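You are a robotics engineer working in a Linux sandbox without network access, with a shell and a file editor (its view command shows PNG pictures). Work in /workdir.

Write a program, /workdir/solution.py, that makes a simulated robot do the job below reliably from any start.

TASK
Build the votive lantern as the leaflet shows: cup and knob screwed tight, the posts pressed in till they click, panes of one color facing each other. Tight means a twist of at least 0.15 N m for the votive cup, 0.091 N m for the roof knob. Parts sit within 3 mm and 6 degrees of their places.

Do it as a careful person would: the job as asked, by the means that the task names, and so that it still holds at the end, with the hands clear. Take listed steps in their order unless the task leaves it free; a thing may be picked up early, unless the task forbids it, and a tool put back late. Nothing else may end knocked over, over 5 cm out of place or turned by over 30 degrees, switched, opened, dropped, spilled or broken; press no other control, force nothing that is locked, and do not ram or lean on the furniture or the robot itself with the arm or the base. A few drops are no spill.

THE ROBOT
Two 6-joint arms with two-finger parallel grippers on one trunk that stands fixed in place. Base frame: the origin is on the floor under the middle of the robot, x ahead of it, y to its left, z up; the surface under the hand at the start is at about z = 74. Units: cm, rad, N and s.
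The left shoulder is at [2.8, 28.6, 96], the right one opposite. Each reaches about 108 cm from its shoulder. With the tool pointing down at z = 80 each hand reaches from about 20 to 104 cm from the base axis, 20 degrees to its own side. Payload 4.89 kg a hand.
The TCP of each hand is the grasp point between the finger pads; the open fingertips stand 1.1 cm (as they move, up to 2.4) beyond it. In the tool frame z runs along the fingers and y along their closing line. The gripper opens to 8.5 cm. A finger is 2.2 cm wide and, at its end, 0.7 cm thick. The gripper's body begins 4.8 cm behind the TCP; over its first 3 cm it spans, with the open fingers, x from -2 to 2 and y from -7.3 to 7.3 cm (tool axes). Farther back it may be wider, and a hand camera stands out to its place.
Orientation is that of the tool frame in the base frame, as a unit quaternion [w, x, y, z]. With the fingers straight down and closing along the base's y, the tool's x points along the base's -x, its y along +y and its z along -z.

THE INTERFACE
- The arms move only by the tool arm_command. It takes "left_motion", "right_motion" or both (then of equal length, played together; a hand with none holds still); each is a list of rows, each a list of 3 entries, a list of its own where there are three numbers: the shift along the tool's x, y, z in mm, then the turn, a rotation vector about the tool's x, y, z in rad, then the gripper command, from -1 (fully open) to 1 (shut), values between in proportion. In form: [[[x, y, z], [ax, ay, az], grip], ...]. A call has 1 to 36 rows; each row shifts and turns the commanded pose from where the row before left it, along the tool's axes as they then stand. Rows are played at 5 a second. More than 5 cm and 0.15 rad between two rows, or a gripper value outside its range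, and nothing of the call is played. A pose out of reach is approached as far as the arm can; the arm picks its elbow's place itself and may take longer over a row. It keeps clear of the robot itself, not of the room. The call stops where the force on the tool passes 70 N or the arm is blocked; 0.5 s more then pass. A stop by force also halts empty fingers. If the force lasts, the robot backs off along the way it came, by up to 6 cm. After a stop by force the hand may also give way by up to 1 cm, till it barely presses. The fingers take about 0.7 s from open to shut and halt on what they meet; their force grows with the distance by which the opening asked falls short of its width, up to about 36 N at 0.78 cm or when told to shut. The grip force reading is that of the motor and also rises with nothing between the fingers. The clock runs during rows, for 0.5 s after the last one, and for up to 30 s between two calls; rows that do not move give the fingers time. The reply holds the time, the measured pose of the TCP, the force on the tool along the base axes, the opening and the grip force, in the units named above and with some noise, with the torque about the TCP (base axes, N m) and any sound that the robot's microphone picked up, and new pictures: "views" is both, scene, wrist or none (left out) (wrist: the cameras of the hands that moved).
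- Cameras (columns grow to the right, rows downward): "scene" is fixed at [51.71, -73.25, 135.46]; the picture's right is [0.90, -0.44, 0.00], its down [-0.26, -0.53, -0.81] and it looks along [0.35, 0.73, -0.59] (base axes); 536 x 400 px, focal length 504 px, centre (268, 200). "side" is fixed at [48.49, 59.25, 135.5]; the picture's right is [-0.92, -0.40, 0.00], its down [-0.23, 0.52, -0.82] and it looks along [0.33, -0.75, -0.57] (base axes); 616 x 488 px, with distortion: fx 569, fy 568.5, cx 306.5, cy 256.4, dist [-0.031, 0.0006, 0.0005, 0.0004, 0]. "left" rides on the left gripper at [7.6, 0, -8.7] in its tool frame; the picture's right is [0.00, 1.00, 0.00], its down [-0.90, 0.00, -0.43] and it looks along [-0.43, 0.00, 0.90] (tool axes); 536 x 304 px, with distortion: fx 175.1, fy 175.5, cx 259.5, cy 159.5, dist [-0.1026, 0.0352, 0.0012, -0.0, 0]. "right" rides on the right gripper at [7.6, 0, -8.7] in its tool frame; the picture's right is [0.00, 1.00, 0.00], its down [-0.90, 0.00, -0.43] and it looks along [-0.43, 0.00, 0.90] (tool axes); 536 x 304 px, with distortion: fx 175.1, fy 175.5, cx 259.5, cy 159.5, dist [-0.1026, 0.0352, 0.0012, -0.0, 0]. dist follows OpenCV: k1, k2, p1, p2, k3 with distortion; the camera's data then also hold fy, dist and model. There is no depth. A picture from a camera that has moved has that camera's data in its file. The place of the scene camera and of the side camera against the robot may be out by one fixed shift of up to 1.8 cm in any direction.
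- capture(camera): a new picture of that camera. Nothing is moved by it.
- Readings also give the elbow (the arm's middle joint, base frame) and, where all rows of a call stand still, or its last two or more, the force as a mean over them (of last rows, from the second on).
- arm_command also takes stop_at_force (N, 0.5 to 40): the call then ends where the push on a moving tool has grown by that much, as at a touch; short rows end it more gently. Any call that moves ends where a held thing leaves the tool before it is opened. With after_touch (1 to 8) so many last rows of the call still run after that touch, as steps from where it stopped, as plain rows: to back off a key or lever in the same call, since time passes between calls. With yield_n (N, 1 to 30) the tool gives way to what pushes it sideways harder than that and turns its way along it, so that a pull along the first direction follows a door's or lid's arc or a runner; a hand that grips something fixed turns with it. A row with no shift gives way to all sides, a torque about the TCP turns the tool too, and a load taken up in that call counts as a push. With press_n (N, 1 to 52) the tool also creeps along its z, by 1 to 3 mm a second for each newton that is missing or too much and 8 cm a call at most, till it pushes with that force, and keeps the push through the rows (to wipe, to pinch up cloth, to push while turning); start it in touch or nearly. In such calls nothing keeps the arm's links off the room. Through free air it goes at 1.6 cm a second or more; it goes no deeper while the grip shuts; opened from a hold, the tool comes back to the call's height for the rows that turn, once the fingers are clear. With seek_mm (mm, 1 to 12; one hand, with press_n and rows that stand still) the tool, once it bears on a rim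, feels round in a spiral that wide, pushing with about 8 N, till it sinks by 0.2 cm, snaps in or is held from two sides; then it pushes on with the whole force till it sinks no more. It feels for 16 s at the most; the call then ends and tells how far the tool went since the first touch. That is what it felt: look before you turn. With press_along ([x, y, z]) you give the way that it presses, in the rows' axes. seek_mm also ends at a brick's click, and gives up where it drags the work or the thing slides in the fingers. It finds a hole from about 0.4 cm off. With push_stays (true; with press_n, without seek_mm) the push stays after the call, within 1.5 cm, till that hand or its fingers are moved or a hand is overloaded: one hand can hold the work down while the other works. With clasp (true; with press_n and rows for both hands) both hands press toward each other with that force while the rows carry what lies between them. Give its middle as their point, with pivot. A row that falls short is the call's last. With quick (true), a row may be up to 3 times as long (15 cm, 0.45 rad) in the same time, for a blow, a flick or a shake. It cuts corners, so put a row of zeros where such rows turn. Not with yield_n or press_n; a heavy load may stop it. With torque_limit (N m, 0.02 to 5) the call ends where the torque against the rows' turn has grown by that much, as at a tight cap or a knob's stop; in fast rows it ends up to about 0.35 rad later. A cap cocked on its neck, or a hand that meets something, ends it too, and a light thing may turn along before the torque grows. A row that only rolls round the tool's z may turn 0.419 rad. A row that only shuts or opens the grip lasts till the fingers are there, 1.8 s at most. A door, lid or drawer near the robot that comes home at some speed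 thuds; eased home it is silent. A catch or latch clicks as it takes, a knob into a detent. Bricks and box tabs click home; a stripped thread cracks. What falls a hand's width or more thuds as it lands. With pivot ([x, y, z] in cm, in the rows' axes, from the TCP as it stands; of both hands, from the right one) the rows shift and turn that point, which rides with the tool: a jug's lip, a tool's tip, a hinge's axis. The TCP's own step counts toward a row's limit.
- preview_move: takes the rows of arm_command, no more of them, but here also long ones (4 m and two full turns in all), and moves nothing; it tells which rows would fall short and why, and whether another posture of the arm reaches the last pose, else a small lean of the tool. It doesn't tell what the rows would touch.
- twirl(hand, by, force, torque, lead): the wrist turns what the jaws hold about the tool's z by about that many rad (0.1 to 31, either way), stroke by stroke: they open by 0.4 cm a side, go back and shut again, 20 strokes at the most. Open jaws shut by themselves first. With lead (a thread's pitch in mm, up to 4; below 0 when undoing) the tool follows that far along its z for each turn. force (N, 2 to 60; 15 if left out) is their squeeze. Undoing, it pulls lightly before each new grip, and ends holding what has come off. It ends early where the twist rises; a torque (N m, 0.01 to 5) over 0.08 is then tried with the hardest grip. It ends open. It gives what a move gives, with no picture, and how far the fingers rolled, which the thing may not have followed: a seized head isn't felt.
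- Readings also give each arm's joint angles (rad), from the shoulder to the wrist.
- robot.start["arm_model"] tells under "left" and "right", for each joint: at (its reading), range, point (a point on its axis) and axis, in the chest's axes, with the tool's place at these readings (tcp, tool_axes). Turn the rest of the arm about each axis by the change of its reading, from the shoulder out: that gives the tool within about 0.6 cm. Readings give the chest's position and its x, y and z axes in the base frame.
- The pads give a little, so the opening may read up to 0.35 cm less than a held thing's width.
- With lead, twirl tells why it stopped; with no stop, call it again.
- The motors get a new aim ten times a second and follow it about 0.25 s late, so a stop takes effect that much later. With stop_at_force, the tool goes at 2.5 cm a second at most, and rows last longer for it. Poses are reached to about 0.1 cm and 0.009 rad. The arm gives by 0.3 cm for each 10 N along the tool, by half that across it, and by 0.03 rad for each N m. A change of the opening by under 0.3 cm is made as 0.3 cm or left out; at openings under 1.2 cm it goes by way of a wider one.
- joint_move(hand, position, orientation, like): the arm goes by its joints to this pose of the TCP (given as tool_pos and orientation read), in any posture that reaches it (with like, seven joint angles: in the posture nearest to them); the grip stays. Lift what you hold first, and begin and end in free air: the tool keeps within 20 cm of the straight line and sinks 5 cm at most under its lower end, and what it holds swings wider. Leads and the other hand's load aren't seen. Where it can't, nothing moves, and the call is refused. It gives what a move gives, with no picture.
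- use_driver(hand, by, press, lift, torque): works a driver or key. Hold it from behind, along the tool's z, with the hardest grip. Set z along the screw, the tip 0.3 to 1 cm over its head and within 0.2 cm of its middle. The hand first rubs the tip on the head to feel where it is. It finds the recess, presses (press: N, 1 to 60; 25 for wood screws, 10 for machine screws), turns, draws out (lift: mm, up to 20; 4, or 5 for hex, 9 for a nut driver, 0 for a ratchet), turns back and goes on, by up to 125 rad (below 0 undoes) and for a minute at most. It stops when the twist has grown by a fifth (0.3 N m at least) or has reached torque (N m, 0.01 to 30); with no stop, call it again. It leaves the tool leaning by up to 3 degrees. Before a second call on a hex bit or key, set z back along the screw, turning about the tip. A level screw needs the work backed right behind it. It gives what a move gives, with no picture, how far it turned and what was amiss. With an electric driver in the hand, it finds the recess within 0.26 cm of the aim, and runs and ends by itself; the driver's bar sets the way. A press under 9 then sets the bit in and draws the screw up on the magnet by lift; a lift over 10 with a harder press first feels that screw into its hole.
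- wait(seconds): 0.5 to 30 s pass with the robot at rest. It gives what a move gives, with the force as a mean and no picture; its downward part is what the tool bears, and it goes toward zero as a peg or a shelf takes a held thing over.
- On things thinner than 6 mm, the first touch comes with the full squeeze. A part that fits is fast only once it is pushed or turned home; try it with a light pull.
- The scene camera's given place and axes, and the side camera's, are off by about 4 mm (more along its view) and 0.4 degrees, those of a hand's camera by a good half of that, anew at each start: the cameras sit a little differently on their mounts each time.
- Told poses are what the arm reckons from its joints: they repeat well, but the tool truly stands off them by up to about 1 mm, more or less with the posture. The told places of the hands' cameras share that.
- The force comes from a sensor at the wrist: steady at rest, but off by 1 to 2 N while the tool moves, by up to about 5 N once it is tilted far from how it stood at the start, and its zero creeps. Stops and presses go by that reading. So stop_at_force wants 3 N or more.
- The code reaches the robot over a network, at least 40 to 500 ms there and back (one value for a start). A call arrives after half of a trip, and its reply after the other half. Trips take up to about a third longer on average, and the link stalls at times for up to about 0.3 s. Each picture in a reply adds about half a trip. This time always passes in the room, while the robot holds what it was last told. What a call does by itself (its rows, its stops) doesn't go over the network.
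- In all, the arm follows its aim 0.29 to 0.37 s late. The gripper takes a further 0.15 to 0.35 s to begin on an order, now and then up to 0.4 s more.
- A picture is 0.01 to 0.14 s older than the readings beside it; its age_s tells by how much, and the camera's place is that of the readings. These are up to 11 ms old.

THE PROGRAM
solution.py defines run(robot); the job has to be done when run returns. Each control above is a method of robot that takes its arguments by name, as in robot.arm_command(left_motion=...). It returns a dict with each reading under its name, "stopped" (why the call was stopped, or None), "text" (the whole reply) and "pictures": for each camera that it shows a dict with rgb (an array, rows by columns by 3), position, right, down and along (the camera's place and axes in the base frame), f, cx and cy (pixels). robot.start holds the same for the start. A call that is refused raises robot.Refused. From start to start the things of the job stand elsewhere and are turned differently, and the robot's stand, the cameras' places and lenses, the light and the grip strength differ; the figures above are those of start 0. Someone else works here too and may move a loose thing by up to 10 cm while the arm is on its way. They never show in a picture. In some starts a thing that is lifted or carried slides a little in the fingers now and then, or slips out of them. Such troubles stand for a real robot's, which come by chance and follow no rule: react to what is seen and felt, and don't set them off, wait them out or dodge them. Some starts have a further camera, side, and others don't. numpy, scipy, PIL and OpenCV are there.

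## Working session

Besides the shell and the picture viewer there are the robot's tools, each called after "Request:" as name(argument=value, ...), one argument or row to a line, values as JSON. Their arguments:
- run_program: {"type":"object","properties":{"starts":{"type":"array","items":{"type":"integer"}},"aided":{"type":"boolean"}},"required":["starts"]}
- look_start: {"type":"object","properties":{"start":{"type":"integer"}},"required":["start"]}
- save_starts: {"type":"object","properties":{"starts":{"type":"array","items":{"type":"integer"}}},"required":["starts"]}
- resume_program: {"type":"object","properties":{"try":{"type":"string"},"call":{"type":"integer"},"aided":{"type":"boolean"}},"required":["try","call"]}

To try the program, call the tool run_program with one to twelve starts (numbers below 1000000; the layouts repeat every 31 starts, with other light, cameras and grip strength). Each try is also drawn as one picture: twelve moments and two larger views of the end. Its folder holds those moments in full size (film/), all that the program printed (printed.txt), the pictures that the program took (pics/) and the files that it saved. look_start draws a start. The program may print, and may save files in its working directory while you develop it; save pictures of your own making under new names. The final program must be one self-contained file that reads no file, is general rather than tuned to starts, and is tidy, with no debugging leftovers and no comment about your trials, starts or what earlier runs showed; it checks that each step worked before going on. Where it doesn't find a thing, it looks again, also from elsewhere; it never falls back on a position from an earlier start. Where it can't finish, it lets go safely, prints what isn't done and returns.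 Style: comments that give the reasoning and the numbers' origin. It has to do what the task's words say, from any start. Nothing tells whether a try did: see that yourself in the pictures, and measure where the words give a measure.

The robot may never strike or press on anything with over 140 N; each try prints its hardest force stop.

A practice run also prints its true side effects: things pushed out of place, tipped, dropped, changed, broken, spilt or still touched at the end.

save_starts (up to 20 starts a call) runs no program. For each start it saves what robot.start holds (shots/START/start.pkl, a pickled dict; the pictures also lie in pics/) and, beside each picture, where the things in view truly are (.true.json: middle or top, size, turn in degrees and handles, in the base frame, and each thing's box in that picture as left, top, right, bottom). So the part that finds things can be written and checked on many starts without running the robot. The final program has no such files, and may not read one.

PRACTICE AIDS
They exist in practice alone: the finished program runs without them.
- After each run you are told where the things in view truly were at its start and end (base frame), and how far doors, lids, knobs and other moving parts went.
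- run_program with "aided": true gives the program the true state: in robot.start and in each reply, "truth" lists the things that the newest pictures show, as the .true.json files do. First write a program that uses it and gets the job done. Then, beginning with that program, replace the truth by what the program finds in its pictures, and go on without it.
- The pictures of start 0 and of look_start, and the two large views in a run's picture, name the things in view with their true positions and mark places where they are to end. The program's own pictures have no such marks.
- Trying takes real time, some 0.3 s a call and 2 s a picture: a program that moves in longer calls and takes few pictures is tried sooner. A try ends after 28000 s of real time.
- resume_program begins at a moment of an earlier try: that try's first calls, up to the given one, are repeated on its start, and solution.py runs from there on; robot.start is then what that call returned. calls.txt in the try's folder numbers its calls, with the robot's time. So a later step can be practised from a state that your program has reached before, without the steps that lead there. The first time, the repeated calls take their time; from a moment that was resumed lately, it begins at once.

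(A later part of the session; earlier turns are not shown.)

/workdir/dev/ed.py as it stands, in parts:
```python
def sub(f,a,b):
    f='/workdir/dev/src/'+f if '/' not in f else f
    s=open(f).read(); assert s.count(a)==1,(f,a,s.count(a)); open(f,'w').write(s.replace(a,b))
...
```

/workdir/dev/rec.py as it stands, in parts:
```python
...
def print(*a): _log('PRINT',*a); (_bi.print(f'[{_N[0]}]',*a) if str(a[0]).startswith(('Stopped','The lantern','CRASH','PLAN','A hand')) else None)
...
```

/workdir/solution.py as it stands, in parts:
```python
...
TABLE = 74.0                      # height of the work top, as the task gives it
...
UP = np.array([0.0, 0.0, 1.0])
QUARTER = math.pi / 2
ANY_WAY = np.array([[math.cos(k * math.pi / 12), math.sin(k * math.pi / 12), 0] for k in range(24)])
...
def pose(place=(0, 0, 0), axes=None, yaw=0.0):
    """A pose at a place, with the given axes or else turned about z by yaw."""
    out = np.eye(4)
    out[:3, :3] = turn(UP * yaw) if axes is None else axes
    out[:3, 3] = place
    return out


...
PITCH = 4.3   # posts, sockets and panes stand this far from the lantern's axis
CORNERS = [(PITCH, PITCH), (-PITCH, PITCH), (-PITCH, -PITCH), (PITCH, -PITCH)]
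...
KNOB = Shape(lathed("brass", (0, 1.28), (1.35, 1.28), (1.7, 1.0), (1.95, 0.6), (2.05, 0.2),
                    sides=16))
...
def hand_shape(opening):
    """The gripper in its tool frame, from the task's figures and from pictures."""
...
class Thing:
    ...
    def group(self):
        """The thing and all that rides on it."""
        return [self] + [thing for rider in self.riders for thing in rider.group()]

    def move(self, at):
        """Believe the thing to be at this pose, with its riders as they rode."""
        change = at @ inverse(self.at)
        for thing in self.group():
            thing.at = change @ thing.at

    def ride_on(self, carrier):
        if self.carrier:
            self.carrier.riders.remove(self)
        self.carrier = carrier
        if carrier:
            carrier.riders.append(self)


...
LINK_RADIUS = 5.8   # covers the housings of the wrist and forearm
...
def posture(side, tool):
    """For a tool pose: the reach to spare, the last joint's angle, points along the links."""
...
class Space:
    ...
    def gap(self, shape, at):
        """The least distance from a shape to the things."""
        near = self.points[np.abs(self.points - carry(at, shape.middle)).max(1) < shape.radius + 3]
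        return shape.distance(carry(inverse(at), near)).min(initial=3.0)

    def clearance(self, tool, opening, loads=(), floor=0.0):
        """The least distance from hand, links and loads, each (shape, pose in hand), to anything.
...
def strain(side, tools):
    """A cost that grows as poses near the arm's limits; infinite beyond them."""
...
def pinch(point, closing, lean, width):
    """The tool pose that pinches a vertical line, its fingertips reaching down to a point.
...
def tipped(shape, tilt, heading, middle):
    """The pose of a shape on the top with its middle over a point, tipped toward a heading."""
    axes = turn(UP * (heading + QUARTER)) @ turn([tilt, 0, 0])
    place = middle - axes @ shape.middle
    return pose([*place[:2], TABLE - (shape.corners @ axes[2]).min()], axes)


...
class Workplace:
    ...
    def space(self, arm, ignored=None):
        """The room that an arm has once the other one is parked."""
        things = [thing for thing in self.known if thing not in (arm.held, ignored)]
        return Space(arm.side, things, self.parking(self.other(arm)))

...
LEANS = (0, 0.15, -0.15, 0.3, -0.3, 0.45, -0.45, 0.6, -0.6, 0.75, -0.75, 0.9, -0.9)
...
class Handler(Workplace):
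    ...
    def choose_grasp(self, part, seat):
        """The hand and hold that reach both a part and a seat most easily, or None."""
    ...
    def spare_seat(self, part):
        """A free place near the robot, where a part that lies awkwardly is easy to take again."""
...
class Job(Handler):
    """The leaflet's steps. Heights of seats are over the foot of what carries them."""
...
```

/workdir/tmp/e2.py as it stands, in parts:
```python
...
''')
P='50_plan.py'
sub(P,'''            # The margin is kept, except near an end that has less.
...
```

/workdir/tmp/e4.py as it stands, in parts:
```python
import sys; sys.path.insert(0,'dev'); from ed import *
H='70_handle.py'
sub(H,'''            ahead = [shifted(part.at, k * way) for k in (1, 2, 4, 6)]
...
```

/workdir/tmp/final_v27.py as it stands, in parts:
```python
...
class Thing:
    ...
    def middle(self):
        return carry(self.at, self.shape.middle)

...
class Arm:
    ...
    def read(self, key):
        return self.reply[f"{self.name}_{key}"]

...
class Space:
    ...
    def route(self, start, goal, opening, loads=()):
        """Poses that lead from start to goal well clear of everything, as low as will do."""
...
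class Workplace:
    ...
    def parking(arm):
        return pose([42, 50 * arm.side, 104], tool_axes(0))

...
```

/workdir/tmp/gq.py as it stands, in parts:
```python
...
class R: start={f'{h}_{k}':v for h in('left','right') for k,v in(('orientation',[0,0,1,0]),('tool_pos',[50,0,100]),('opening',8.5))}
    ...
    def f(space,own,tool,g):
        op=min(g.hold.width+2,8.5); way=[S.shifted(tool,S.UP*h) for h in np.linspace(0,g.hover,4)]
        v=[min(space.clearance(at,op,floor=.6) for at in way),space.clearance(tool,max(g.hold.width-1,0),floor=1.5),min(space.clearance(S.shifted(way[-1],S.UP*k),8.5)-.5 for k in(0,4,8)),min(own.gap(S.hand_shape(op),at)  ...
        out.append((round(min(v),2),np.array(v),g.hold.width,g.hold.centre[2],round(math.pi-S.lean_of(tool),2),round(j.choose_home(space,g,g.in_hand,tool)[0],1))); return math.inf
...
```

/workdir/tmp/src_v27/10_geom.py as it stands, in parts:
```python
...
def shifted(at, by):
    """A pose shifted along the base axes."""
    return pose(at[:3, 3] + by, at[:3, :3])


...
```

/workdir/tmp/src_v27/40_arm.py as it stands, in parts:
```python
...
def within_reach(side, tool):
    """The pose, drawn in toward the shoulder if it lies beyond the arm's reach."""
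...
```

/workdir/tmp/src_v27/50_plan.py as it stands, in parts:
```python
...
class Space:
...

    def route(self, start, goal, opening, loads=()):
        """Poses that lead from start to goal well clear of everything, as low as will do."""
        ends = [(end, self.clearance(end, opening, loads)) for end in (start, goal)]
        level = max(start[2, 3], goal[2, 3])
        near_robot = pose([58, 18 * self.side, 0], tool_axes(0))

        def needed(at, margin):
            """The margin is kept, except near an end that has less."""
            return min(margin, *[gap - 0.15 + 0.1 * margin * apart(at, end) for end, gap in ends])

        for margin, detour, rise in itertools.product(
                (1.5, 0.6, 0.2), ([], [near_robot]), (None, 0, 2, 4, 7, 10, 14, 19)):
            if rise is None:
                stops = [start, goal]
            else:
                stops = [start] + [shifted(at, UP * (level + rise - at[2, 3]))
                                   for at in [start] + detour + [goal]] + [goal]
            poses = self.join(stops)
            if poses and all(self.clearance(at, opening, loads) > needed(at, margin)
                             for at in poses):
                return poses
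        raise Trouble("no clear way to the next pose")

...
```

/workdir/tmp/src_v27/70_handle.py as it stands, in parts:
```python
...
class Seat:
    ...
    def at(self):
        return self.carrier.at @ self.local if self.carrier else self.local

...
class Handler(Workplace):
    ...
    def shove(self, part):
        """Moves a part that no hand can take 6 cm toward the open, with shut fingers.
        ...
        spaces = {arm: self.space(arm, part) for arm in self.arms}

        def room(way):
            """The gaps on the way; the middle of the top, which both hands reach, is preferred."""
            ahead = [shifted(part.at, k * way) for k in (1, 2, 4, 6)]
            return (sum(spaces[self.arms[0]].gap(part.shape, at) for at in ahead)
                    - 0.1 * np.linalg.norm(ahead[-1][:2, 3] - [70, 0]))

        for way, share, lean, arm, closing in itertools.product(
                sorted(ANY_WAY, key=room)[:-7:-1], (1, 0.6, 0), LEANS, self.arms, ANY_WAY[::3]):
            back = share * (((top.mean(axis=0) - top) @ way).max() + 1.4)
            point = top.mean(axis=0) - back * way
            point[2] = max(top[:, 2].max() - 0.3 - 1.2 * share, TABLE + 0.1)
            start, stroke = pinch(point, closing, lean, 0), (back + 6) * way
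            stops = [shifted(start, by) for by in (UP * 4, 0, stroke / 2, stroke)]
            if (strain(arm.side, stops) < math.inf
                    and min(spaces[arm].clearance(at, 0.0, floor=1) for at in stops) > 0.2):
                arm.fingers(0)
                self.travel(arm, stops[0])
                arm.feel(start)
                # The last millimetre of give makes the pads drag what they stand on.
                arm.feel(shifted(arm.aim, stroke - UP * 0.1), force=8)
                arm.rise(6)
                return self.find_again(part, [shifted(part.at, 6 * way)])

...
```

Request:
run_program(
  starts=[122,123,124,125,126,127,128,129,130,131],
  aided=false,
)

```text
start 122: the program ran to its end; ended at 972 s after 337 calls; force stops 0; side effects: none; picture: runs/036_start122/film.png
truly, at the start (base frame, cm): lantern base middle [62.9, -1.1, 76.0], turned 116.0 degrees; votive candle middle [64.9, -14.5, 76.1], turned -89.0 degrees; orange glass pane middle [74.6, -27.1, 79.3], turned -83.0 degrees; green glass pane middle [79.0, -26.6, 79.3], turned -83.0 degrees; orange glass pane middle [83.3, -26.1, 79.3], turned -83.0 degrees; green glass pane middle [87.7, -25.6, 79.3], turned -83.0 degrees; lantern top frame middle [92.7, 5.9, 74.6], turned -84.0 degrees; lantern roof middle [90.3, -8.9, 76.8], turned -79.0 degrees; votive cup middle [81.2, 6.2, 75.7], turned 3.0 degrees; lantern post middle [71.0, 22.3, 80.5], turned -18.0 degrees; lantern post middle [75.8, 20.8, 80.5], turned -18.0 degrees; lantern post middle [80.5, 19.2, 80.5], turned -18.0 degrees; lantern post middle [85.3, 17.7, 80.5], turned -18.0 degrees; roof knob middle [79.2, -2.8, 75.0], turned -153.0 degrees; lantern post holder middle [78.1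, 20.0, 75.2], turned -18.0 degrees; glass pane holder middle [81.2, -26.3, 75.1], turned -83.0 degrees
truly, at the end (base frame, cm): lantern base middle [62.9, -1.0, 76.0], turned 117.0 degrees; votive candle middle [62.9, -1.1, 80.8], turned -92.0 degrees; orange glass pane middle [61.0, 2.9, 81.7], turned 27.0 degrees; green glass pane middle [59.1, -3.0, 81.7], turned -63.0 degrees; orange glass pane middle [64.9, -4.8, 81.7], turned 27.0 degrees; green glass pane middle [66.7, 0.9, 81.7], turned -63.0 degrees; lantern top frame middle [62.8, -1.0, 87.3], turned -63.0 degrees; lantern roof middle [62.8, -0.9, 90.1], turned -63.0 degrees; votive cup middle [62.9, -1.0, 78.7], turned 14.0 degrees; lantern post middle [68.7, -2.9, 81.8], turned -63.0 degrees; lantern post middle [64.8, 4.8, 81.8], turned -63.0 degrees; lantern post middle [61.0, -6.8, 81.8], turned -63.0 degrees; lantern post middle [57.1, 0.9, 81.8], turned -64.0 degrees; roof knob middle [62.8, -0.9, 93.0], turned -150.0 degrees
The cup is tight: 0.20 N m.
Looking for the roof.
The knob is tight: 0.13 N m.
The lantern is built.

start 123: the program ran to its end; ended at 955 s after 344 calls; force stops 0; side effects: none; picture: runs/036_start123/film.png
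truly, at the start (base frame, cm): lantern base middle [62.6, 3.1, 76.0], turned 114.0 degrees; votive candle middle [81.2, 1.7, 76.1], turned -149.0 degrees; orange glass pane middle [77.7, -20.0, 79.3], turned -79.0 degrees; green glass pane middle [82.0, -19.1, 79.3], turned -79.0 degrees; orange glass pane middle [86.3, -18.3, 79.3], turned -79.0 degrees; green glass pane middle [90.6, -17.4, 79.3], turned -79.0 degrees; lantern top frame middle [90.9, 19.4, 74.6], turned -94.0 degrees; lantern roof middle [92.0, 0.2, 76.8], turned -172.0 degrees; votive cup middle [68.4, -18.5, 75.7], turned 114.0 degrees; lantern post middle [63.3, 33.6, 80.5], turned -14.0 degrees; lantern post middle [68.2, 32.4, 80.5], turned -14.0 degrees; lantern post middle [73.0, 31.1, 80.5], turned -14.0 degrees; lantern post middle [77.9, 29.9, 80.5], turned -14.0 degrees; roof knob middle [66.6, 22.4, 75.0], turned 103.0 degrees; lantern post holder middle [70.6, 31.8, 75.2], turned -14.0 degrees; glass pane holder middle [84.1, -18.7, 75.1], turned -79.0 degrees
truly, at the end (base frame, cm): lantern base middle [62.6, 3.3, 76.0], turned 113.0 degrees; votive candle middle [62.6, 3.3, 80.8], turned -156.0 degrees; orange glass pane middle [61.0, 7.3, 81.7], turned 24.0 degrees; green glass pane middle [58.7, 1.6, 81.7], turned -67.0 degrees; orange glass pane middle [64.3, -0.6, 81.7], turned 23.0 degrees; green glass pane middle [66.6, 5.0, 81.7], turned -67.0 degrees; lantern top frame middle [62.7, 3.3, 87.3], turned -67.0 degrees; lantern roof middle [62.7, 3.3, 90.1], turned -156.0 degrees; votive cup middle [62.6, 3.3, 78.7], turned 121.0 degrees; lantern post middle [68.3, 1.0, 81.8], turned 23.0 degrees; lantern post middle [64.9, 8.9, 81.8], turned 23.0 degrees; lantern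 post middle [60.4, -2.3, 81.8], turned 24.0 degrees; lantern post middle [57.0, 5.6, 81.8], turned 23.0 degrees; roof knob middle [62.7, 3.3, 93.0], turned 105.0 degrees; lantern post holder middle [70.6, 31.8, 75.2], turned -14.0 degrees
The cup is tight: 0.20 N m.
The knob is tight: 0.14 N m.
The lantern is built.

start 124: the program ran to its end; ended at 1171 s after 387 calls; force stops 0; side effects: none; picture: runs/036_start124/film.png
truly, at the start (base frame, cm): lantern base middle [79.6, -5.2, 76.0], turned 177.0 degrees; votive candle middle [78.7, -18.8, 76.1], turned -48.0 degrees; orange glass pane middle [74.1, -37.8, 79.3], turned -63.0 degrees; green glass pane middle [78.0, -35.8, 79.3], turned -63.0 degrees; orange glass pane middle [81.9, -33.8, 79.3], turned -63.0 degrees; green glass pane middle [85.9, -31.8, 79.3], turned -63.0 degrees; lantern top frame middle [97.2, -2.6, 74.6], turned -85.0 degrees; lantern roof middle [94.9, -16.3, 76.8], turned -83.0 degrees; votive cup middle [83.2, 25.4, 75.7], turned 41.0 degrees; lantern post middle [72.8, 9.3, 80.5], turned 6.0 degrees; lantern post middle [77.8, 9.9, 80.5], turned 6.0 degrees; lantern post middle [82.7, 10.4, 80.5], turned 6.0 degrees; lantern post middle [87.7, 11.0, 80.5], turned 6.0 degrees; roof knob middle [91.3, 23.0, 75.0], turned -152.0 degrees; glass pane holder middle [80.0, -34.8, 75.1], turned -63.0 degrees; lantern post holder middle [80.3, 10.2, 75.2], turned 6.0 degrees
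truly, at the end (base frame, cm): lantern base middle [79.7, -5.2, 76.0], turned 177.0 degrees; votive candle middle [79.7, -5.2, 80.8], turned -51.0 degrees; orange glass pane middle [79.9, -0.9, 81.7], turned -3.0 degrees; green glass pane middle [75.4, -5.0, 81.7], turned -93.0 degrees; orange glass pane middle [79.5, -9.5, 81.7], turned -3.0 degrees; green glass pane middle [84.0, -5.4, 81.7], turned -93.0 degrees; lantern top frame middle [79.7, -5.1, 87.3], turned -93.0 degrees; lantern roof middle [79.7, -5.1, 90.1], turned -93.0 degrees; votive cup middle [79.7, -5.2, 78.7], turned 48.0 degrees; lantern post middle [84.2, -1.1, 81.8], turned -5.0 degrees; lantern post middle [83.8, -9.7, 81.8], turned -3.0 degrees; lantern post middle [75.6, -0.7, 81.8], turned -3.0 degrees; lantern post middle [75.2, -9.3, 81.8], turned -3.0 degrees; roof knob middle [79.7, -5.1, 93.0], turned -149.0 degrees
The cup is tight: 0.20 N m.
Trouble: the roof slipped out of the right hand.
Looking for the roof.
The knob is tight: 0.14 N m.
The lantern is built.

start 125: the program ran to its end; ended at 992 s after 364 calls; force stops 0; side effects: none; picture: runs/036_start125/film.png
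truly, at the start (base frame, cm): lantern base middle [78.2, -3.6, 76.0], turned -86.0 degrees; votive candle middle [57.8, -3.2, 76.1], turned 42.0 degrees; orange glass pane middle [83.4, -26.3, 79.3], turned -88.0 degrees; green glass pane middle [87.8, -26.2, 79.3], turned -88.0 degrees; orange glass pane middle [92.2, -26.0, 79.3], turned -88.0 degrees; green glass pane middle [96.6, -25.8, 79.3], turned -88.0 degrees; lantern top frame middle [94.2, 4.0, 74.6], turned -177.0 degrees; lantern roof middle [94.6, -10.9, 76.8], turned -100.0 degrees; votive cup middle [67.4, 28.2, 75.7], turned -28.0 degrees; lantern post middle [79.1, 25.2, 80.5], turned -27.0 degrees; lantern post middle [83.5, 22.9, 80.5], turned -27.0 degrees; lantern post middle [88.0, 20.6, 80.5], turned -27.0 degrees; lantern post middle [92.4, 18.3, 80.5], turned -27.0 degrees; roof knob middle [71.5, -15.9, 75.0], turned -114.0 degrees; lantern post holder middle [85.8, 21.7, 75.2], turned -27.0 degrees
truly, at the end (base frame, cm): lantern base middle [78.3, -3.5, 76.0], turned -87.0 degrees; votive candle middle [78.2, -3.5, 80.8], turned 45.0 degrees; orange glass pane middle [78.1, 0.7, 81.7], turned 3.0 degrees; green glass pane middle [74.0, -3.8, 81.7], turned -87.0 degrees; orange glass pane middle [78.5, -7.8, 81.7], turned 3.0 degrees; green glass pane middle [82.6, -3.3, 81.7], turned -87.0 degrees; lantern top frame middle [78.3, -3.6, 87.3], turned -177.0 degrees; lantern roof middle [78.3, -3.6, 90.1], turned -87.0 degrees; votive cup middle [78.3, -3.5, 78.7], turned -15.0 degrees; lantern post middle [82.8, -7.6, 81.8], turned 3.0 degrees; lantern post middle [82.3, 1.0, 81.8], turned 3.0 degrees; lantern post middle [74.2, -8.1, 81.8], turned 3.0 degrees; lantern post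 middle [73.8, 0.5, 81.8], turned 3.0 degrees; roof knob middle [78.3, -3.6, 93.0], turned -110.0 degrees
The cup is tight: 0.21 N m.
The post stopped 0.9 cm over its seat; trying again.
The knob is tight: 0.16 N m.
The lantern is built.

start 126: the program ran to its end; ended at 1131 s after 356 calls; force stops 0; side effects: none; picture: runs/036_start126/film.png
truly, at the start (base frame, cm): lantern base middle [64.3, 13.1, 76.0], turned 88.0 degrees; votive candle middle [69.0, -16.4, 76.1], turned 16.0 degrees; orange glass pane middle [84.1, -23.8, 79.3], turned -94.0 degrees; green glass pane middle [88.5, -24.1, 79.3], turned -94.0 degrees; orange glass pane middle [92.9, -24.4, 79.3], turned -94.0 degrees; green glass pane middle [97.3, -24.8, 79.3], turned -94.0 degrees; lantern top frame middle [80.6, 2.7, 74.6], turned -116.0 degrees; lantern roof middle [96.1, -7.7, 76.8], turned -90.0 degrees; votive cup middle [91.1, 26.5, 75.7], turned -35.0 degrees; lantern post middle [75.7, 16.3, 80.5], turned -4.0 degrees; lantern post middle [80.6, 16.0, 80.5], turned -4.0 degrees; lantern post middle [85.6, 15.6, 80.5], turned -4.0 degrees; lantern post middle [90.6, 15.3, 80.5], turned -4.0 degrees; roof knob middle [81.0, -13.8, 75.0], turned -60.0 degrees; lantern post holder middle [83.1, 15.8, 75.2], turned -4.0 degrees
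truly, at the end (base frame, cm): lantern base middle [64.3, 13.1, 76.0], turned 88.0 degrees; votive candle middle [64.3, 13.1, 80.8], turned 15.0 degrees; orange glass pane middle [64.5, 17.4, 81.7], turned 178.0 degrees; green glass pane middle [60.1, 13.3, 81.7], turned -92.0 degrees; orange glass pane middle [64.2, 8.9, 81.7], turned 178.0 degrees; green glass pane middle [68.7, 12.9, 81.7], turned -92.0 degrees; lantern top frame middle [64.4, 13.1, 87.3], turned -92.0 degrees; lantern roof middle [64.5, 13.0, 90.1], turned -92.0 degrees; votive cup middle [64.3, 13.1, 78.7], turned -30.0 degrees; lantern post middle [68.8, 17.3, 81.8], turned -2.0 degrees; lantern post middle [68.5, 8.7, 81.8], turned -2.0 degrees; lantern post middle [60.2, 17.6, 81.8], turned -2.0 degrees; lantern post middle [59.9, 9.0, 81.8], turned -2.0 degrees; roof knob middle [64.5, 13.0, 93.0], turned -50.0 degrees
The cup is tight: 0.21 N m.
The knob is tight: 0.14 N m.
The lantern is built.

start 127: the program ran to its end; ended at 956 s after 324 calls; force stops 0; side effects: none; picture: runs/036_start127/film.png
truly, at the start (base frame, cm): lantern base middle [61.3, -9.5, 76.0], turned -13.0 degrees; votive candle middle [87.7, -30.3, 76.1], turned 19.0 degrees; orange glass pane middle [64.6, -30.3, 79.3], turned -72.0 degrees; green glass pane middle [68.7, -28.9, 79.3], turned -72.0 degrees; orange glass pane middle [72.9, -27.6, 79.3], turned -72.0 degrees; green glass pane middle [77.1, -26.3, 79.3], turned -72.0 degrees; lantern top frame middle [90.0, 5.3, 74.6], turned -83.0 degrees; lantern roof middle [93.6, -10.0, 76.8], turned -75.0 degrees; votive cup middle [61.4, 7.7, 75.7], turned 132.0 degrees; lantern post middle [77.8, 22.2, 80.5], turned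 -22.0 degrees; lantern post middle [82.4, 20.4, 80.5], turned -22.0 degrees; lantern post middle [87.1, 18.5, 80.5], turned -22.0 degrees; lantern post middle [91.7, 16.7, 80.5], turned -22.0 degrees; roof knob middle [72.2, -16.0, 75.0], turned 165.0 degrees; glass pane holder middle [70.8, -28.3, 75.1], turned -72.0 degrees; lantern post holder middle [84.7, 19.5, 75.2], turned -22.0 degrees
truly, at the end (base frame, cm): lantern base middle [61.3, -9.3, 76.0], turned -13.0 degrees; votive candle middle [61.3, -9.4, 80.8], turned 20.0 degrees; orange glass pane middle [57.1, -8.3, 81.7], turned -103.0 degrees; green glass pane middle [60.2, -13.5, 81.7], turned -13.0 degrees; orange glass pane middle [65.5, -10.3, 81.7], turned -103.0 degrees; green glass pane middle [62.3, -5.2, 81.7], turned -13.0 degrees; lantern top frame middle [61.3, -9.3, 87.3], turned -104.0 degrees; lantern roof middle [61.3, -9.3, 90.1], turned -103.0 degrees; votive cup middle [61.3, -9.3, 78.7], turned 147.0 degrees; lantern post middle [66.4, -6.1, 81.8], turned -13.0 degrees; lantern post middle [64.4, -14.5, 81.8], turned -14.0 degrees; lantern post middle [58.1, -4.1, 81.8], turned -13.0 degrees; lantern post middle [56.1, -12.5, 81.8], turned -14.0 degrees; roof knob middle [61.3, -9.3, 93.0], turned 155.0 degrees
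Looking for the cup.
The cup is tight: 0.21 N m.
The knob is tight: 0.13 N m.
The lantern is built.

start 128: the program ran to its end; ended at 1363 s after 419 calls; force stops 0; side effects: none; picture: runs/036_start128/film.png
truly, at the start (base frame, cm): lantern base middle [76.2, 5.4, 76.0], turned -80.0 degrees; votive candle middle [59.9, 8.1, 76.1], turned 138.0 degrees; orange glass pane middle [80.2, -18.7, 79.3], turned -109.0 degrees; green glass pane middle [84.4, -20.1, 79.3], turned -109.0 degrees; orange glass pane middle [88.5, -21.6, 79.3], turned -109.0 degrees; green glass pane middle [92.7, -23.0, 79.3], turned -109.0 degrees; lantern top frame middle [93.0, 13.5, 74.6], turned -100.0 degrees; lantern roof middle [92.3, -5.1, 76.8], turned 8.0 degrees; votive cup middle [63.8, -5.1, 75.7], turned 97.0 degrees; lantern post middle [68.7, 25.6, 80.5], turned 10.0 degrees; lantern post middle [73.6, 26.5, 80.5], turned 10.0 degrees; lantern post middle [78.6, 27.3, 80.5], turned 10.0 degrees; lantern post middle [83.5, 28.2, 80.5], turned 10.0 degrees; roof knob middle [98.5, 34.0, 75.0], turned 28.0 degrees; lantern post holder middle [76.1, 26.9, 75.2], turned 10.0 degrees; glass pane holder middle [86.4, -20.9, 75.1], turned -109.0 degrees
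truly, at the end (base frame, cm): lantern base middle [76.2, 5.4, 76.0], turned -80.0 degrees; votive candle middle [76.2, 5.4, 80.8], turned 133.0 degrees; orange glass pane middle [75.5, 9.6, 81.7], turned -170.0 degrees; green glass pane middle [72.0, 4.6, 81.7], turned -80.0 degrees; orange glass pane middle [77.0, 1.1, 81.7], turned -170.0 degrees; green glass pane middle [80.5, 6.2, 81.7], turned -80.0 degrees; lantern top frame middle [76.2, 5.4, 87.3], turned -80.0 degrees; lantern roof middle [76.2, 5.4, 90.1], turned 10.0 degrees; votive cup middle [76.2, 5.4, 78.7], turned 102.0 degrees; lantern post middle [81.2, 1.9, 81.8], turned 10.0 degrees; lantern post middle [79.7, 10.3, 81.8], turned 10.0 degrees; lantern post middle [72.7, 0.4, 81.8], turned 10.0 degrees; lantern post middle [71.2, 8.8, 81.8], turned 10.0 degrees; roof knob middle [83.9, 7.6, 75.3], turned -146.0 degrees
The cup is tight: 0.22 N m.
Trouble: the knob slipped out of the left hand.
Looking for the knob.
Looking for the knob.
Trouble: no hand could take the knob as it lay.
Looking for the knob.
Trouble: no hand could take the knob as it lay.
Looking for the knob.
Trouble: no hand could take the knob as it lay.
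Looking for the knob.
Trouble: no hand could take the knob as it lay.
Looking for the knob.
Trouble: no hand could take the knob as it lay.
Looking for the knob.
Trouble: no hand could take the knob as it lay.
Looking for the knob.
Trouble: no hand could take the knob as it lay.
Stopped: the knob could not be put in its place. Not done: the knob.

start 129: the program ran to its end; ended at 1149 s after 453 calls; force stops 0; side effects: none; picture: runs/036_start129/film.png
truly, at the start (base frame, cm): lantern base middle [77.0, -4.0, 76.0], turned 23.0 degrees; votive candle middle [62.9, 3.2, 76.1], turned -34.0 degrees; orange glass pane middle [66.5, -20.5, 79.3], turned -122.0 degrees; green glass pane middle [70.2, -22.9, 79.3], turned -122.0 degrees; orange glass pane middle [74.0, -25.3, 79.3], turned -122.0 degrees; green glass pane middle [77.7, -27.6, 79.3], turned -122.0 degrees; lantern top frame middle [93.1, 7.1, 74.6], turned 91.0 degrees; lantern roof middle [93.9, -7.8, 76.8], turned -101.0 degrees; votive cup middle [93.2, 18.6, 75.7], turned -180.0 degrees; lantern post middle [67.6, 17.0, 80.5], turned -17.0 degrees; lantern post middle [72.3, 15.5, 80.5], turned -17.0 degrees; lantern post middle [77.1, 14.1, 80.5], turned -17.0 degrees; lantern post middle [81.9, 12.7, 80.5], turned -17.0 degrees; roof knob middle [59.9, -9.1, 75.0], turned -145.0 degrees; glass pane holder middle [72.1, -24.1, 75.1], turned -122.0 degrees; lantern post holder middle [74.7, 14.8, 75.2], turned -17.0 degrees
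truly, at the end (base frame, cm): lantern base middle [77.1, -3.9, 76.0], turned 21.0 degrees; votive candle middle [77.0, -3.9, 80.8], turned -43.0 degrees; orange glass pane middle [75.6, 0.2, 81.7], turned -159.0 degrees; green glass pane middle [73.1, -5.4, 81.7], turned -69.0 degrees; orange glass pane middle [78.6, -7.9, 81.7], turned 21.0 degrees; green glass pane middle [81.2, -2.3, 81.7], turned -69.0 degrees; lantern top frame middle [77.1, -3.9, 87.3], turned 111.0 degrees; lantern roof middle [77.2, -4.0, 90.1], turned -69.0 degrees; votive cup middle [77.1, -3.9, 78.7], turned -177.0 degrees; lantern post middle [82.7, -6.3, 81.8], turned 111.0 degrees; lantern post middle [79.6, 1.7, 81.8], turned 21.0 degrees; lantern post middle [74.6, -9.4, 81.8], turned 21.0 degrees; lantern post middle [71.5, -1.4, 81.8], turned 21.0 degrees; roof knob middle [77.2, -4.0, 93.0], turned -133.0 degrees
The cup is tight: 0.22 N m.
Trouble: the post slipped out of the left hand.
Looking for the post.
Trouble: the orange pane slipped out of the right hand.
Looking for the orange pane.
Trouble: the orange pane slipped out of the right hand.
Looking for the orange pane.
The orange pane stopped 9.8 cm over its seat; trying again.
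The knob is tight: 0.15 N m.
The lantern is built.

start 130: the program ran to its end; ended at 956 s after 316 calls; force stops 0; side effects: none; picture: runs/036_start130/film.png
truly, at the start (base frame, cm): lantern base middle [61.6, -7.6, 76.0], turned -176.0 degrees; votive candle middle [74.3, -14.0, 76.1], turned -78.0 degrees; orange glass pane middle [63.3, -39.2, 79.3], turned -81.0 degrees; green glass pane middle [67.6, -38.4, 79.3], turned -81.0 degrees; orange glass pane middle [72.0, -37.7, 79.3], turned -81.0 degrees; green glass pane middle [76.3, -37.0, 79.3], turned -81.0 degrees; lantern top frame middle [90.3, -5.8, 74.6], turned -96.0 degrees; lantern roof middle [87.9, -21.5, 76.8], turned -125.0 degrees; votive cup middle [65.8, 11.1, 75.7], turned 164.0 degrees; lantern post middle [74.6, 8.3, 80.5], turned -9.0 degrees; lantern post middle [79.6, 7.6, 80.5], turned -9.0 degrees; lantern post middle [84.5, 6.8, 80.5], turned -9.0 degrees; lantern post middle [89.5, 6.1, 80.5], turned -9.0 degrees; roof knob middle [99.6, 8.4, 75.0], turned 118.0 degrees; glass pane holder middle [69.8, -38.1, 75.1], turned -81.0 degrees; lantern post holder middle [82.1, 7.2, 75.2], turned -9.0 degrees
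truly, at the end (base frame, cm): lantern base middle [61.6, -7.5, 76.0], turned -175.0 degrees; votive candle middle [61.7, -7.5, 80.8], turned -73.0 degrees; orange glass pane middle [61.2, -3.2, 81.7], turned 5.0 degrees; green glass pane middle [57.3, -7.8, 81.7], turned -85.0 degrees; orange glass pane middle [61.9, -11.8, 81.7], turned 5.0 degrees; green glass pane middle [65.9, -7.2, 81.7], turned -85.0 degrees; lantern top frame middle [61.6, -7.4, 87.3], turned -86.0 degrees; lantern roof middle [61.7, -7.4, 90.1], turned -85.0 degrees; votive cup middle [61.6, -7.5, 78.7], turned 180.0 degrees; lantern post middle [66.2, -11.4, 81.8], turned 5.0 degrees; lantern post middle [65.5, -2.8, 81.8], turned 4.0 degrees; lantern post middle [57.7, -12.1, 81.8], turned 5.0 degrees; lantern post middle [57.0, -3.5, 81.8], turned 4.0 degrees; roof knob middle [61.7, -7.4, 93.0], turned 128.0 degrees; glass pane holder middle [69.6, -38.1, 75.1], turned -81.0 degrees
The cup is tight: 0.20 N m.
The knob is tight: 0.13 N m.
The lantern is built.

start 131: the program ran to its end; ended at 987 s after 377 calls; force stops 0; side effects: none; picture: runs/036_start131/film.png
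truly, at the start (base frame, cm): lantern base middle [65.1, 0.9, 76.0], turned -53.0 degrees; votive candle middle [63.8, -18.5, 76.1], turned 118.0 degrees; orange glass pane middle [75.9, -29.5, 79.3], turned -103.0 degrees; green glass pane middle [80.2, -30.4, 79.3], turned -103.0 degrees; orange glass pane middle [84.5, -31.4, 79.3], turned -103.0 degrees; green glass pane middle [88.7, -32.4, 79.3], turned -103.0 degrees; lantern top frame middle [90.6, 2.7, 74.6], turned -59.0 degrees; lantern roof middle [87.5, -14.9, 76.8], turned -17.0 degrees; votive cup middle [72.5, 26.2, 75.7], turned 56.0 degrees; lantern post middle [79.1, 15.4, 80.5], turned 3.0 degrees; lantern post middle [84.1, 15.7, 80.5], turned 3.0 degrees; lantern post middle [89.1, 16.0, 80.5], turned 3.0 degrees; lantern post middle [94.1, 16.4, 80.5], turned 3.0 degrees; roof knob middle [78.6, 0.0, 75.0], turned -84.0 degrees; glass pane holder middle [82.3, -30.9, 75.1], turned -103.0 degrees; lantern post holder middle [86.6, 15.9, 75.2], turned 3.0 degrees
truly, at the end (base frame, cm): lantern base middle [65.0, 1.0, 76.0], turned -53.0 degrees; votive candle middle [65.0, 0.9, 80.8], turned 124.0 degrees; orange glass pane middle [62.5, 4.4, 81.7], turned -143.0 degrees; green glass pane middle [61.6, -1.7, 81.7], turned -53.0 degrees; orange glass pane middle [67.7, -2.5, 81.7], turned -143.0 degrees; green glass pane middle [68.5, 3.5, 81.7], turned -53.0 degrees; lantern top frame middle [65.1, 0.9, 87.3], turned -53.0 degrees; lantern roof middle [65.1, 0.9, 90.1], turned -53.0 degrees; votive cup middle [65.0, 1.0, 78.7], turned 62.0 degrees; lantern post middle [71.0, 0.1, 81.8], turned 37.0 degrees; lantern post middle [65.8, 7.0, 81.8], turned 37.0 degrees; lantern post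 middle [64.2, -5.1, 81.8], turned 37.0 degrees; lantern post middle [59.0, 1.8, 81.8], turned 37.0 degrees; roof knob middle [65.1, 0.9, 93.0], turned -83.0 degrees
The cup is tight: 0.21 N m.
The post stopped 1.1 cm over its seat; trying again.
The knob is tight: 0.13 N m.
The lantern is built.
```

```bash
cd /workdir; cat tmp/gq.py | head -40; python3 - <<'E'
import cv2,glob,numpy as np
fs=sorted(glob.glob('runs/036_start128/pics/*.png'),key=lambda f:int(f.split('/')[-1].split('_')[0]))[-3:]
a=[cv2.imread(f) for f in fs]; e=cv2.imread(sorted(glob.glob('runs/036_start128/film/*'))[-1]); e=cv2.resize(e,(536,304))
cv2.imwrite('tmp/a.png',np.vstack([np.hstack(a[:2]),np.hstack([a[2],e])]))
E
```

```text
import sys; sys.path.insert(0,'tmp'); from ff import *
class R: start={f'{h}_{k}':v for h in('left','right') for k,v in(('orientation',[0,0,1,0]),('tool_pos',[50,0,100]),('opening',8.5))}
C=cases(S)
for a in sys.argv[1:]:
    r,n=a.split(':'); c=[c for c in C if c['run'][1:3]+'s'+c['run'][9:]==r and c['near'][0]['n']==int(n)][0]; p=np.array(c['truth']['centre'])
    w,part,V=setup(c,'near'); ok=w.find_fallen(part,S.Sweep(V,S.patch_round(p+[.5,.5,0],4+part.shape.radius)),c['likely'])
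    j=S.Job(R); j.known=w.known; out=[]; pc=S.Handler.pick_cost
    def f(space,own,tool,g):
        op=min(g.hold.width+2,8.5); way=[S.shifted(tool,S.UP*h) for h in np.linspace(0,g.hover,4)]
        v=[min(space.clearance(at,op,floor=.6) for at in way),space.clearance(tool,max(g.hold.width-1,0),floor=1.5),min(space.clearance(S.shifted(way[-1],S.UP*k),8.5)-.5 for k in(0,4,8)),min(own.gap(S.hand_shape(op),at) for at in way)+.15]
        out.append((round(min(v),2),np.array(v),g.hold.width,g.hold.centre[2],round(math.pi-S.lean_of(tool),2),round(j.choose_home(space,g,g.in_hand,tool)[0],1))); return math.inf
    j.pick_cost=f; j.choose_grasp(part,j.spare_seat(part)); print(a,'width axis',part.at[:3,0],'z',part.at[:3,2])
    for o in sorted(out,key=lambda o:-o[0])[:5]: print('  ',o)
```

View /workdir/tmp/a.png

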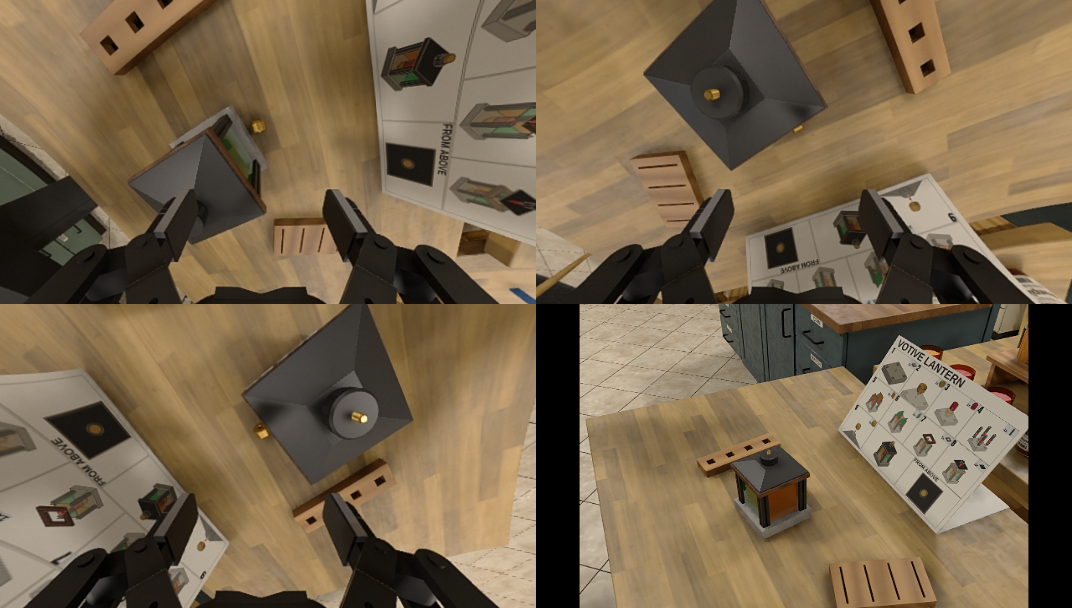

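```bash
cd /workdir; export OMP_NUM_THREADS=1; cat > tmp/shq.py <<'E'
import sys,time; sys.path.insert(0,'/workdir')
from solution import *
class R: start={f'{h}_{k}':v for h in('left','right') for k,v in(('orientation',[0,0,1,0]),('tool_pos',[50,0,100]),('opening',8.5))}
def scene(b,yaw,holder,rack,leaf=None):
    j=Job(R); j.base.move(pose([*b,TABLE],yaw=math.radians(yaw))); B=j.base.at
    j.holder.move(pose([*holder[:2],TABLE],yaw=math.radians(holder[2]))); j.rack.move(pose([*rack[:2],TABLE],yaw=math.radians(rack[2])))
    for p,(x,y) in zip(j.posts,CORNERS): p.at=B@pose([x,y,1.8]); p.ride_on(j.base)
    for p,s in zip(j.panes,range(4)): p.at=B@pose(yaw=s*QUARTER)@pose([0,PITCH,3.0]); p.ride_on(j.base)
    for t,z in((j.cup,3),(j.candle,4.6),(j.frame,12.7),(j.roof,13.2)): t.at=B@pose(UP*z); t.ride_on(j.base)
    j.known=j.base.group()+[j.holder,j.rack,j.knob]
    if leaf: j.leaflet.at=pose([*leaf[:2],TABLE],yaw=math.radians(leaf[2])); j.known.append(j.leaflet)
    return j
if __name__=='__main__':
    j=scene((76.2,5.4),-80,(76.1,26.9,10),(86.4,-20.9,-109)); k=j.knob
    k.at=tipped(KNOB,QUARTER,1.0,np.array([83.9,7.6,0]))
    print(j.choose_grasp(k,j.spare_seat(k)))
    out=[]
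    for arm in j.arms:
        sp=j.space(arm,k)
        for c,l in itertools.product(range(24),LEANS):
            t=pinch(np.array([84.2,7.6,74.6]),ANY_WAY[c],l,0)
            s=posture(arm.side,t); links=s[2]
            out.append((round(sp.clearance(t,0.0,floor=1),2),round(sp.gap(hand_shape(0.0),t),2),round(cdist(links,sp.points).min()-LINK_RADIUS,2),round(sp.gap(hand_shape(4.5),t),2),arm.name,c*15,l,round(s[0],1),round(s[1],2),round(strain(arm.side,[t]),1)))
    for o in sorted([o for o in out if o[7]>-2],reverse=True)[:14]: print(*o)
E
python3 tmp/shq.py
```

```text
None
0.76 0.76 8.63 -0.37 left 150 -0.9 1.3 -0.87 3.6
0.73 0.73 7.18 0.19 left 300 0.45 -0.7 2.5 inf
0.67 0.67 7.91 -0.47 left 330 0.75 2.8 2.16 2.4
0.67 0.67 7.91 -0.47 left 150 -0.75 2.8 -0.98 2.3
0.64 0.64 7.07 -0.59 left 165 -0.9 7.6 -1.19 3.3
0.64 0.64 6.26 -0.27 left 315 0.45 2.0 2.26 1.1
0.59 0.59 7.68 -0.21 left 315 0.6 -0.0 2.33 inf
0.57 0.57 6.4 -0.58 left 330 0.6 4.0 2.07 1.6
0.47 0.76 8.63 -0.37 left 330 0.9 1.3 2.28 3.7
0.47 0.64 7.07 -0.59 left 345 0.9 7.6 1.96 3.4
0.27 0.27 6.53 -0.71 left 345 0.75 8.0 1.86 2.4
0.27 0.27 6.53 -0.71 left 165 -0.75 8.0 -1.28 2.3
0.23 0.23 5.16 -0.58 left 330 0.45 5.0 2.0 0.9
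0.16 0.16 6.05 0.16 left 285 0.3 0.5 2.68 1.2
```

```bash
cd /workdir; export OMP_NUM_THREADS=1; python3 - <<'E'
import sys; sys.path.insert(0,'dev')
from ed import *
sub('70_handle.py','''        for way, share, lean, arm, closing in itertools.product(
                sorted(ANY_WAY, key=room)[:-7:-1], (1, 0.6, 0), LEANS, self.arms, ANY_WAY[::3]):
''','''        # The better half of the ways includes those along the thing that the part lies against.
        ways = sorted(ANY_WAY, key=room, reverse=True)[:len(ANY_WAY) // 2 + 1]
        for way, share, lean, arm, closing in itertools.product(
                ways, (1, 0.6, 0), LEANS, self.arms, ANY_WAY):
''')
sub('70_handle.py','''                    and min(spaces[arm].clearance(at, 0.0, floor=1) for at in stops) > 0.2):''','''                    and all(spaces[arm].clearance(at, 0.0, floor=1) > 0.2 for at in stops)):''')
E
sh dev/build.sh final; cp tmp/final_v27.py tmp/old27.py; cat > tmp/shq2.py <<'E'
import sys,time; sys.path.insert(0,'/workdir/tmp'); sys.path.insert(0,'/workdir')
import importlib
src=open('/workdir/tmp/shq.py').read().split("if __name__")[0]
def load(m):
    g={}; exec(src.replace('from solution',f'from {m}'),g); return g
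class Hit(Exception): pass
def trial(G,b,yaw,ang,off,gap,head,grasp):
    np=G['np']; j=G['scene'](b,yaw,(76.1,26.9,10),(86.4,-24.9,-109)); k=j.knob
    p=G['carry'](j.base.at@G['pose'](yaw=ang),[5.9+1.3+gap,off,0]); k.at=G['tipped'](G['KNOB'],G['QUARTER'],head,p)
    if grasp and j.choose_grasp(k,j.spare_seat(k)): return 'grasp'
    got=[]
    for a in j.arms: a.fingers=lambda o:None; a.feel=lambda g,force=4:got.append(g); a.rise=lambda h:None
    j.travel=lambda a,g:j.space(a).route(j.parking(a),g,0.0); j.find_again=lambda *a:None
    for a in j.arms: a.aim=np.eye(4)
    t=time.process_time()
    try: j.shove(k)
    except G['Trouble']: return 'noroute'
    return f"shove {np.round(got[1][:2,3],1)} from {np.round(got[0][:3,3]-k.middle(),1)} {time.process_time()-t:.0f}s" if got else f'none {time.process_time()-t:.0f}s'
N,O=load('solution'),load('old27'); import numpy as np
print('128:',trial(N,(76.2,5.4),-80,np.pi/2,0.8,0.76,1.0,True),flush=True)
r=np.random.default_rng(int(sys.argv[1]))
for i in range(14):
    a=((round(r.uniform(62,82),1),round(r.uniform(-12,10),1)),round(r.uniform(-45,45)),r.choice([0,0,1,-1,2])*np.pi/2,round(r.uniform(-5,5),1),round(r.uniform(0,1.5),1),r.uniform(0,6.28))
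    n=trial(N,*a,True); print(a[0],a[1],round(np.degrees(a[2])),a[3:5],'|',n,'| old',trial(O,*a,False)[:5] if n!='grasp' else '',flush=True)
E
(timeout 550 python3 tmp/shq2.py 1 > tmp/o1.txt 2>&1 &) ; timeout 550 python3 tmp/shq2.py 2 > tmp/o2.txt 2>&1; sleep 5; cat tmp/o1.txt tmp/o2.txt
```

```text
1906 solution.py
128: noroute
(72.2, 8.9) -32 180 (-1.9, 0.6) | grasp | old 
(70.2, 0.1) -43 180 (2.5, 0.8) | grasp | old 
(77.8, -5.3) -4 180 (-1.0, 0.3) | grasp | old 
(77.0, -5.8) -1 0 (4.8, 1.4) | shove [6. 0.] from [-0.   0.9  3.6] 2s | old shove
(72.8, -5.9) -31 0 (0.2, 0.2) | grasp | old 
(77.5, 1.5) 38 180 (-4.6, 0.8) | grasp | old 
(63.2, 2.1) 32 0 (-2.4, 1.3) | grasp | old 
(72.2, 4.6) -32 90 (3.2, 1.0) | shove [4.2 4.2] from [0.  0.7 3.6] 3s | old shove
(65.8, 5.7) -28 90 (3.6, 1.3) | grasp | old 
(71.4, -6.0) -44 0 (1.5, 1.1) | grasp | old 
(67.6, -7.3) 13 180 (4.6, 0.2) | grasp | old 
(79.9, -2.7) 8 180 (-4.8, 1.0) | grasp | old 
(78.5, 7.5) 14 0 (2.7, 0.3) | noroute | old none 
(63.3, 6.2) -30 0 (-1.2, 0.5) | grasp | old 
128: noroute
(67.2, -5.4) 28 90 (1.0, 1.1) | shove [-1.6  5.8] from [0.  0.7 3.6] 4s | old shove
(63.1, -6.0) 14 0 (0.6, 0.2) | shove [5.8 1.6] from [0.7 0.2 3.6] 5s | old shove
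(75.4, -2.7) 12 180 (1.8, 0.6) | shove [-6.  0.] from [-0.7  0.2  3.6] 4s | old shove
(68.9, -0.8) 35 180 (2.8, 0.5) | grasp | old 
(71.4, 3.3) -35 90 (-3.0, 1.3) | grasp | old 
(79.0, 2.2) -8 0 (0.2, 0.9) | none 29s | old none 
(70.8, 7.6) 10 0 (-0.0, 1.0) | grasp | old 
(72.5, -7.2) -36 180 (-4.6, 1.1) | grasp | old 
(80.0, 6.4) -10 -90 (0.9, 1.1) | grasp | old 
(65.9, -8.2) -29 180 (1.0, 0.2) | shove [-5.2  3. ] from [-0.3  0.6  3.6] 5s | old shove
(78.7, -9.8) -4 90 (1.2, 0.8) | grasp | old 
(77.0, 0.6) 11 90 (0.1, 1.4) | grasp | old 
(75.8, 0.2) -41 -90 (4.3, 1.2) | grasp | old 
(67.9, -11.8) 29 0 (-3.9, 0.1) | shove [5.2 3. ] from [0.4 0.6 3.6] 5s | old norou
```

```bash
cd /workdir; export OMP_NUM_THREADS=1; grep -A8 SHOVE runs/027_start51/trace.txt | cut -c1-160 | head -12; python3 - <<'E'
import sys; sys.path.insert(0,'dev')
from ed import *
sub('70_handle.py','''        for way, share, lean, arm, closing in itertools.product(
                ways, (1, 0.6, 0), LEANS, self.arms, ANY_WAY):
''','''        for share, way, lean, arm, closing in itertools.product(
                (1, 0.6, 0), ways, LEANS, self.arms, ANY_WAY):
''')
sub('70_handle.py','''            if (strain(arm.side, stops) < math.inf
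                    and all(spaces[arm].clearance(at, 0.0, floor=1) > 0.2 for at in stops)):
''','''            if (strain(arm.side, stops) < math.inf
                    and all(spaces[arm].clearance(at, 0.0, floor=1) > 0.2 for at in stops)
                    and spaces[arm].open_above(stops[0], 0.0)):
''')
sub('50_plan.py','''    def route(self, start, goal, opening, loads=()):
''','''    def open_above(self, tool, opening):
        """Whether the hand can come down to a pose from the height of the lantern."""
        return all(self.clearance(within_reach(self.side, shifted(tool, UP * height)), opening) > 0.2
                   for height in range(2, 17, 2))

    def route(self, start, goal, opening, loads=()):
''')
E
sh dev/build.sh final; python3 - <<'E'
p='/workdir/tmp/shq2.py'; s=open(p).read()
s=s.replace("    if grasp and j.choose_grasp(k,j.spare_seat(k)): return 'grasp'\n","""    g=grasp and j.choose_grasp(k,j.spare_seat(k))
    if g:
        try: j.space(g.arm).route(j.parking(g.arm),G['shifted'](k.at@G['inverse'](g.in_hand),G['UP']*g.hover),8.5)
        except G['Trouble']: return 'GRASP NOROUTE'
        return 'grasp'
""").replace("round(r.uniform(62,82),1)","round(r.uniform(70,82),1)").replace("[0,0,1,-1,2]","[0,0,0,1,-1]")
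s=s.replace("n=trial(N,*a,True); print(a[0],a[1],round(np.degrees(a[2])),a[3:5],'|',n,'| old',trial(O,*a,False)[:5] if n!='grasp' else '',flush=True)","n=trial(N,*a,True); print(*(['g'] if n=='grasp' else [a[0],a[1],round(np.degrees(a[2])),a[3:5],'|',n,'| old',trial(O,*a,False)[:5]]),flush=True)").replace("range(14)","range(20)")
open(p,'w').write(s)
E
(timeout 550 python3 tmp/shq2.py 1 > tmp/o1.txt 2>&1 &) ; timeout 550 python3 tmp/shq2.py 2 > tmp/o2.txt 2>&1; sleep 20; cat tmp/o1.txt tmp/o2.txt | grep -v '^g$'; cat tmp/o1.txt tmp/o2.txt | grep -c '^g$'
```

```text
[750  2688] SHOVE frame
[756  2727] PRINT Looking for the frame.
[763  2744]   tumbled [(0.87, array([91.39,  4.09, 74.7 ]), array([ 0.02, -0.01,  1.  ])), (0.52, array([83.46, 17.99, 80.07]), array([-0.04, -0.82, -0.58]))]
[769  2762]   tumbled [(0.88, array([91.66,  4.1 , 74.81]), array([0.03, 0.03, 1.  ]))]
[769  2762]   fallen frame True [91.55  4.16 74.6 ] axis [0. 0. 1.] no truth cpu 10.9
[769  2762] PRINT Trouble: no hand could take the frame as it lay.
[770  2776] GRASP frame left [91.55  4.16 74.6 ] w 2.1 z 0.6 lean 0.15 spare 4.3 roll 2.9 cpu 0.4
[773  2788]   refit frame q 0.85/296 moved [0.04 0.02] no truth
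[773  2788]   refit frame q 0.85/296 moved [-0. -0.] no truth
1912 solution.py
128: shove [0.  8.9] from [ 0.7 -1.7  2.1] 12s
(79.0, -5.8) -1 0 (4.8, 1.4) | shove [ 4.5 -7.7] from [-1.5  4.   2.1] 5s | old shove
(79.3, 1.5) 38 -90 (-4.6, 0.8) | shove [8.1 2.2] from [-2.5 -1.3  2.4] 11s | old shove
(76.1, 4.6) -32 0 (3.2, 1.0) | shove [4.3 7.4] from [-1.3 -3.6  2.1] 12s | old shove
(79.9, 7.5) 14 0 (2.7, 0.3) | none 32s | old none 
(74.6, 4.0) 14 0 (-0.7, 1.3) | shove [ 4.4 -7.7] from [-1.1  3.8  2.1] 12s | old none 
(75.1, 2.6) -4 0 (3.4, 1.1) | shove [0. 9.] from [ 0.7 -1.7  2.1] 15s | old none 
(75.4, -3.9) -35 0 (-3.0, 0.4) | shove [5.5 5.5] from [-1.2 -2.7  2.6] 26s | old shove
128: shove [0.  8.9] from [ 0.7 -1.7  2.1] 12s
(73.1, -5.4) 28 0 (1.0, 1.1) | shove [-2.3  8.6] from [ 1.3 -2.3  2.4] 13s | old shove
(70.7, -6.0) 14 0 (0.6, 0.2) | shove [-2.   7.5] from [ 1.2 -0.5  2.6] 36s | old shove
(78.0, -2.7) 12 -90 (1.8, 0.6) | shove [-8.2 -2.2] from [ 2.3 -0.   2.4] 14s | old shove
(80.2, 2.2) -8 0 (0.2, 0.9) | none 26s | old none 
(72.4, -8.2) -29 -90 (1.0, 0.2) | shove [ 7.7 -4.5] from [-3.4  0.6  2.3] 20s | old shove
(80.0, -9.8) -4 0 (1.2, 0.8) | none 28s | old none 
(79.0, 0.6) 11 0 (0.1, 1.4) | shove [ 2.2 -8.1] from [-0.2  3.7  2.1] 9s | old none 
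(73.6, -11.8) 29 0 (-3.9, 0.1) | shove [-3.8  6.5] from [1.1 0.1 2.6] 32s | old none 
(75.4, -5.0) -41 90 (-1.3, 0.8) | shove [ 7.7 -4.5] from [-2.2  2.6  2.3] 13s | old shove
(71.8, -7.4) -5 0 (-2.0, 0.9) | shove [2.3 8.6] from [-0.1 -3.8  2.3] 13s | old shove
(80.9, 9.2) -40 90 (0.6, 1.2) | shove [-4.3  7.5] from [ 1.7 -1.7  2.4] 9s | old shove
(70.6, 9.5) 10 -90 (-2.5, 0.9) | shove [8.5 0. ] from [-2.7 -0.7  2.4] 18s | old shove
21
```

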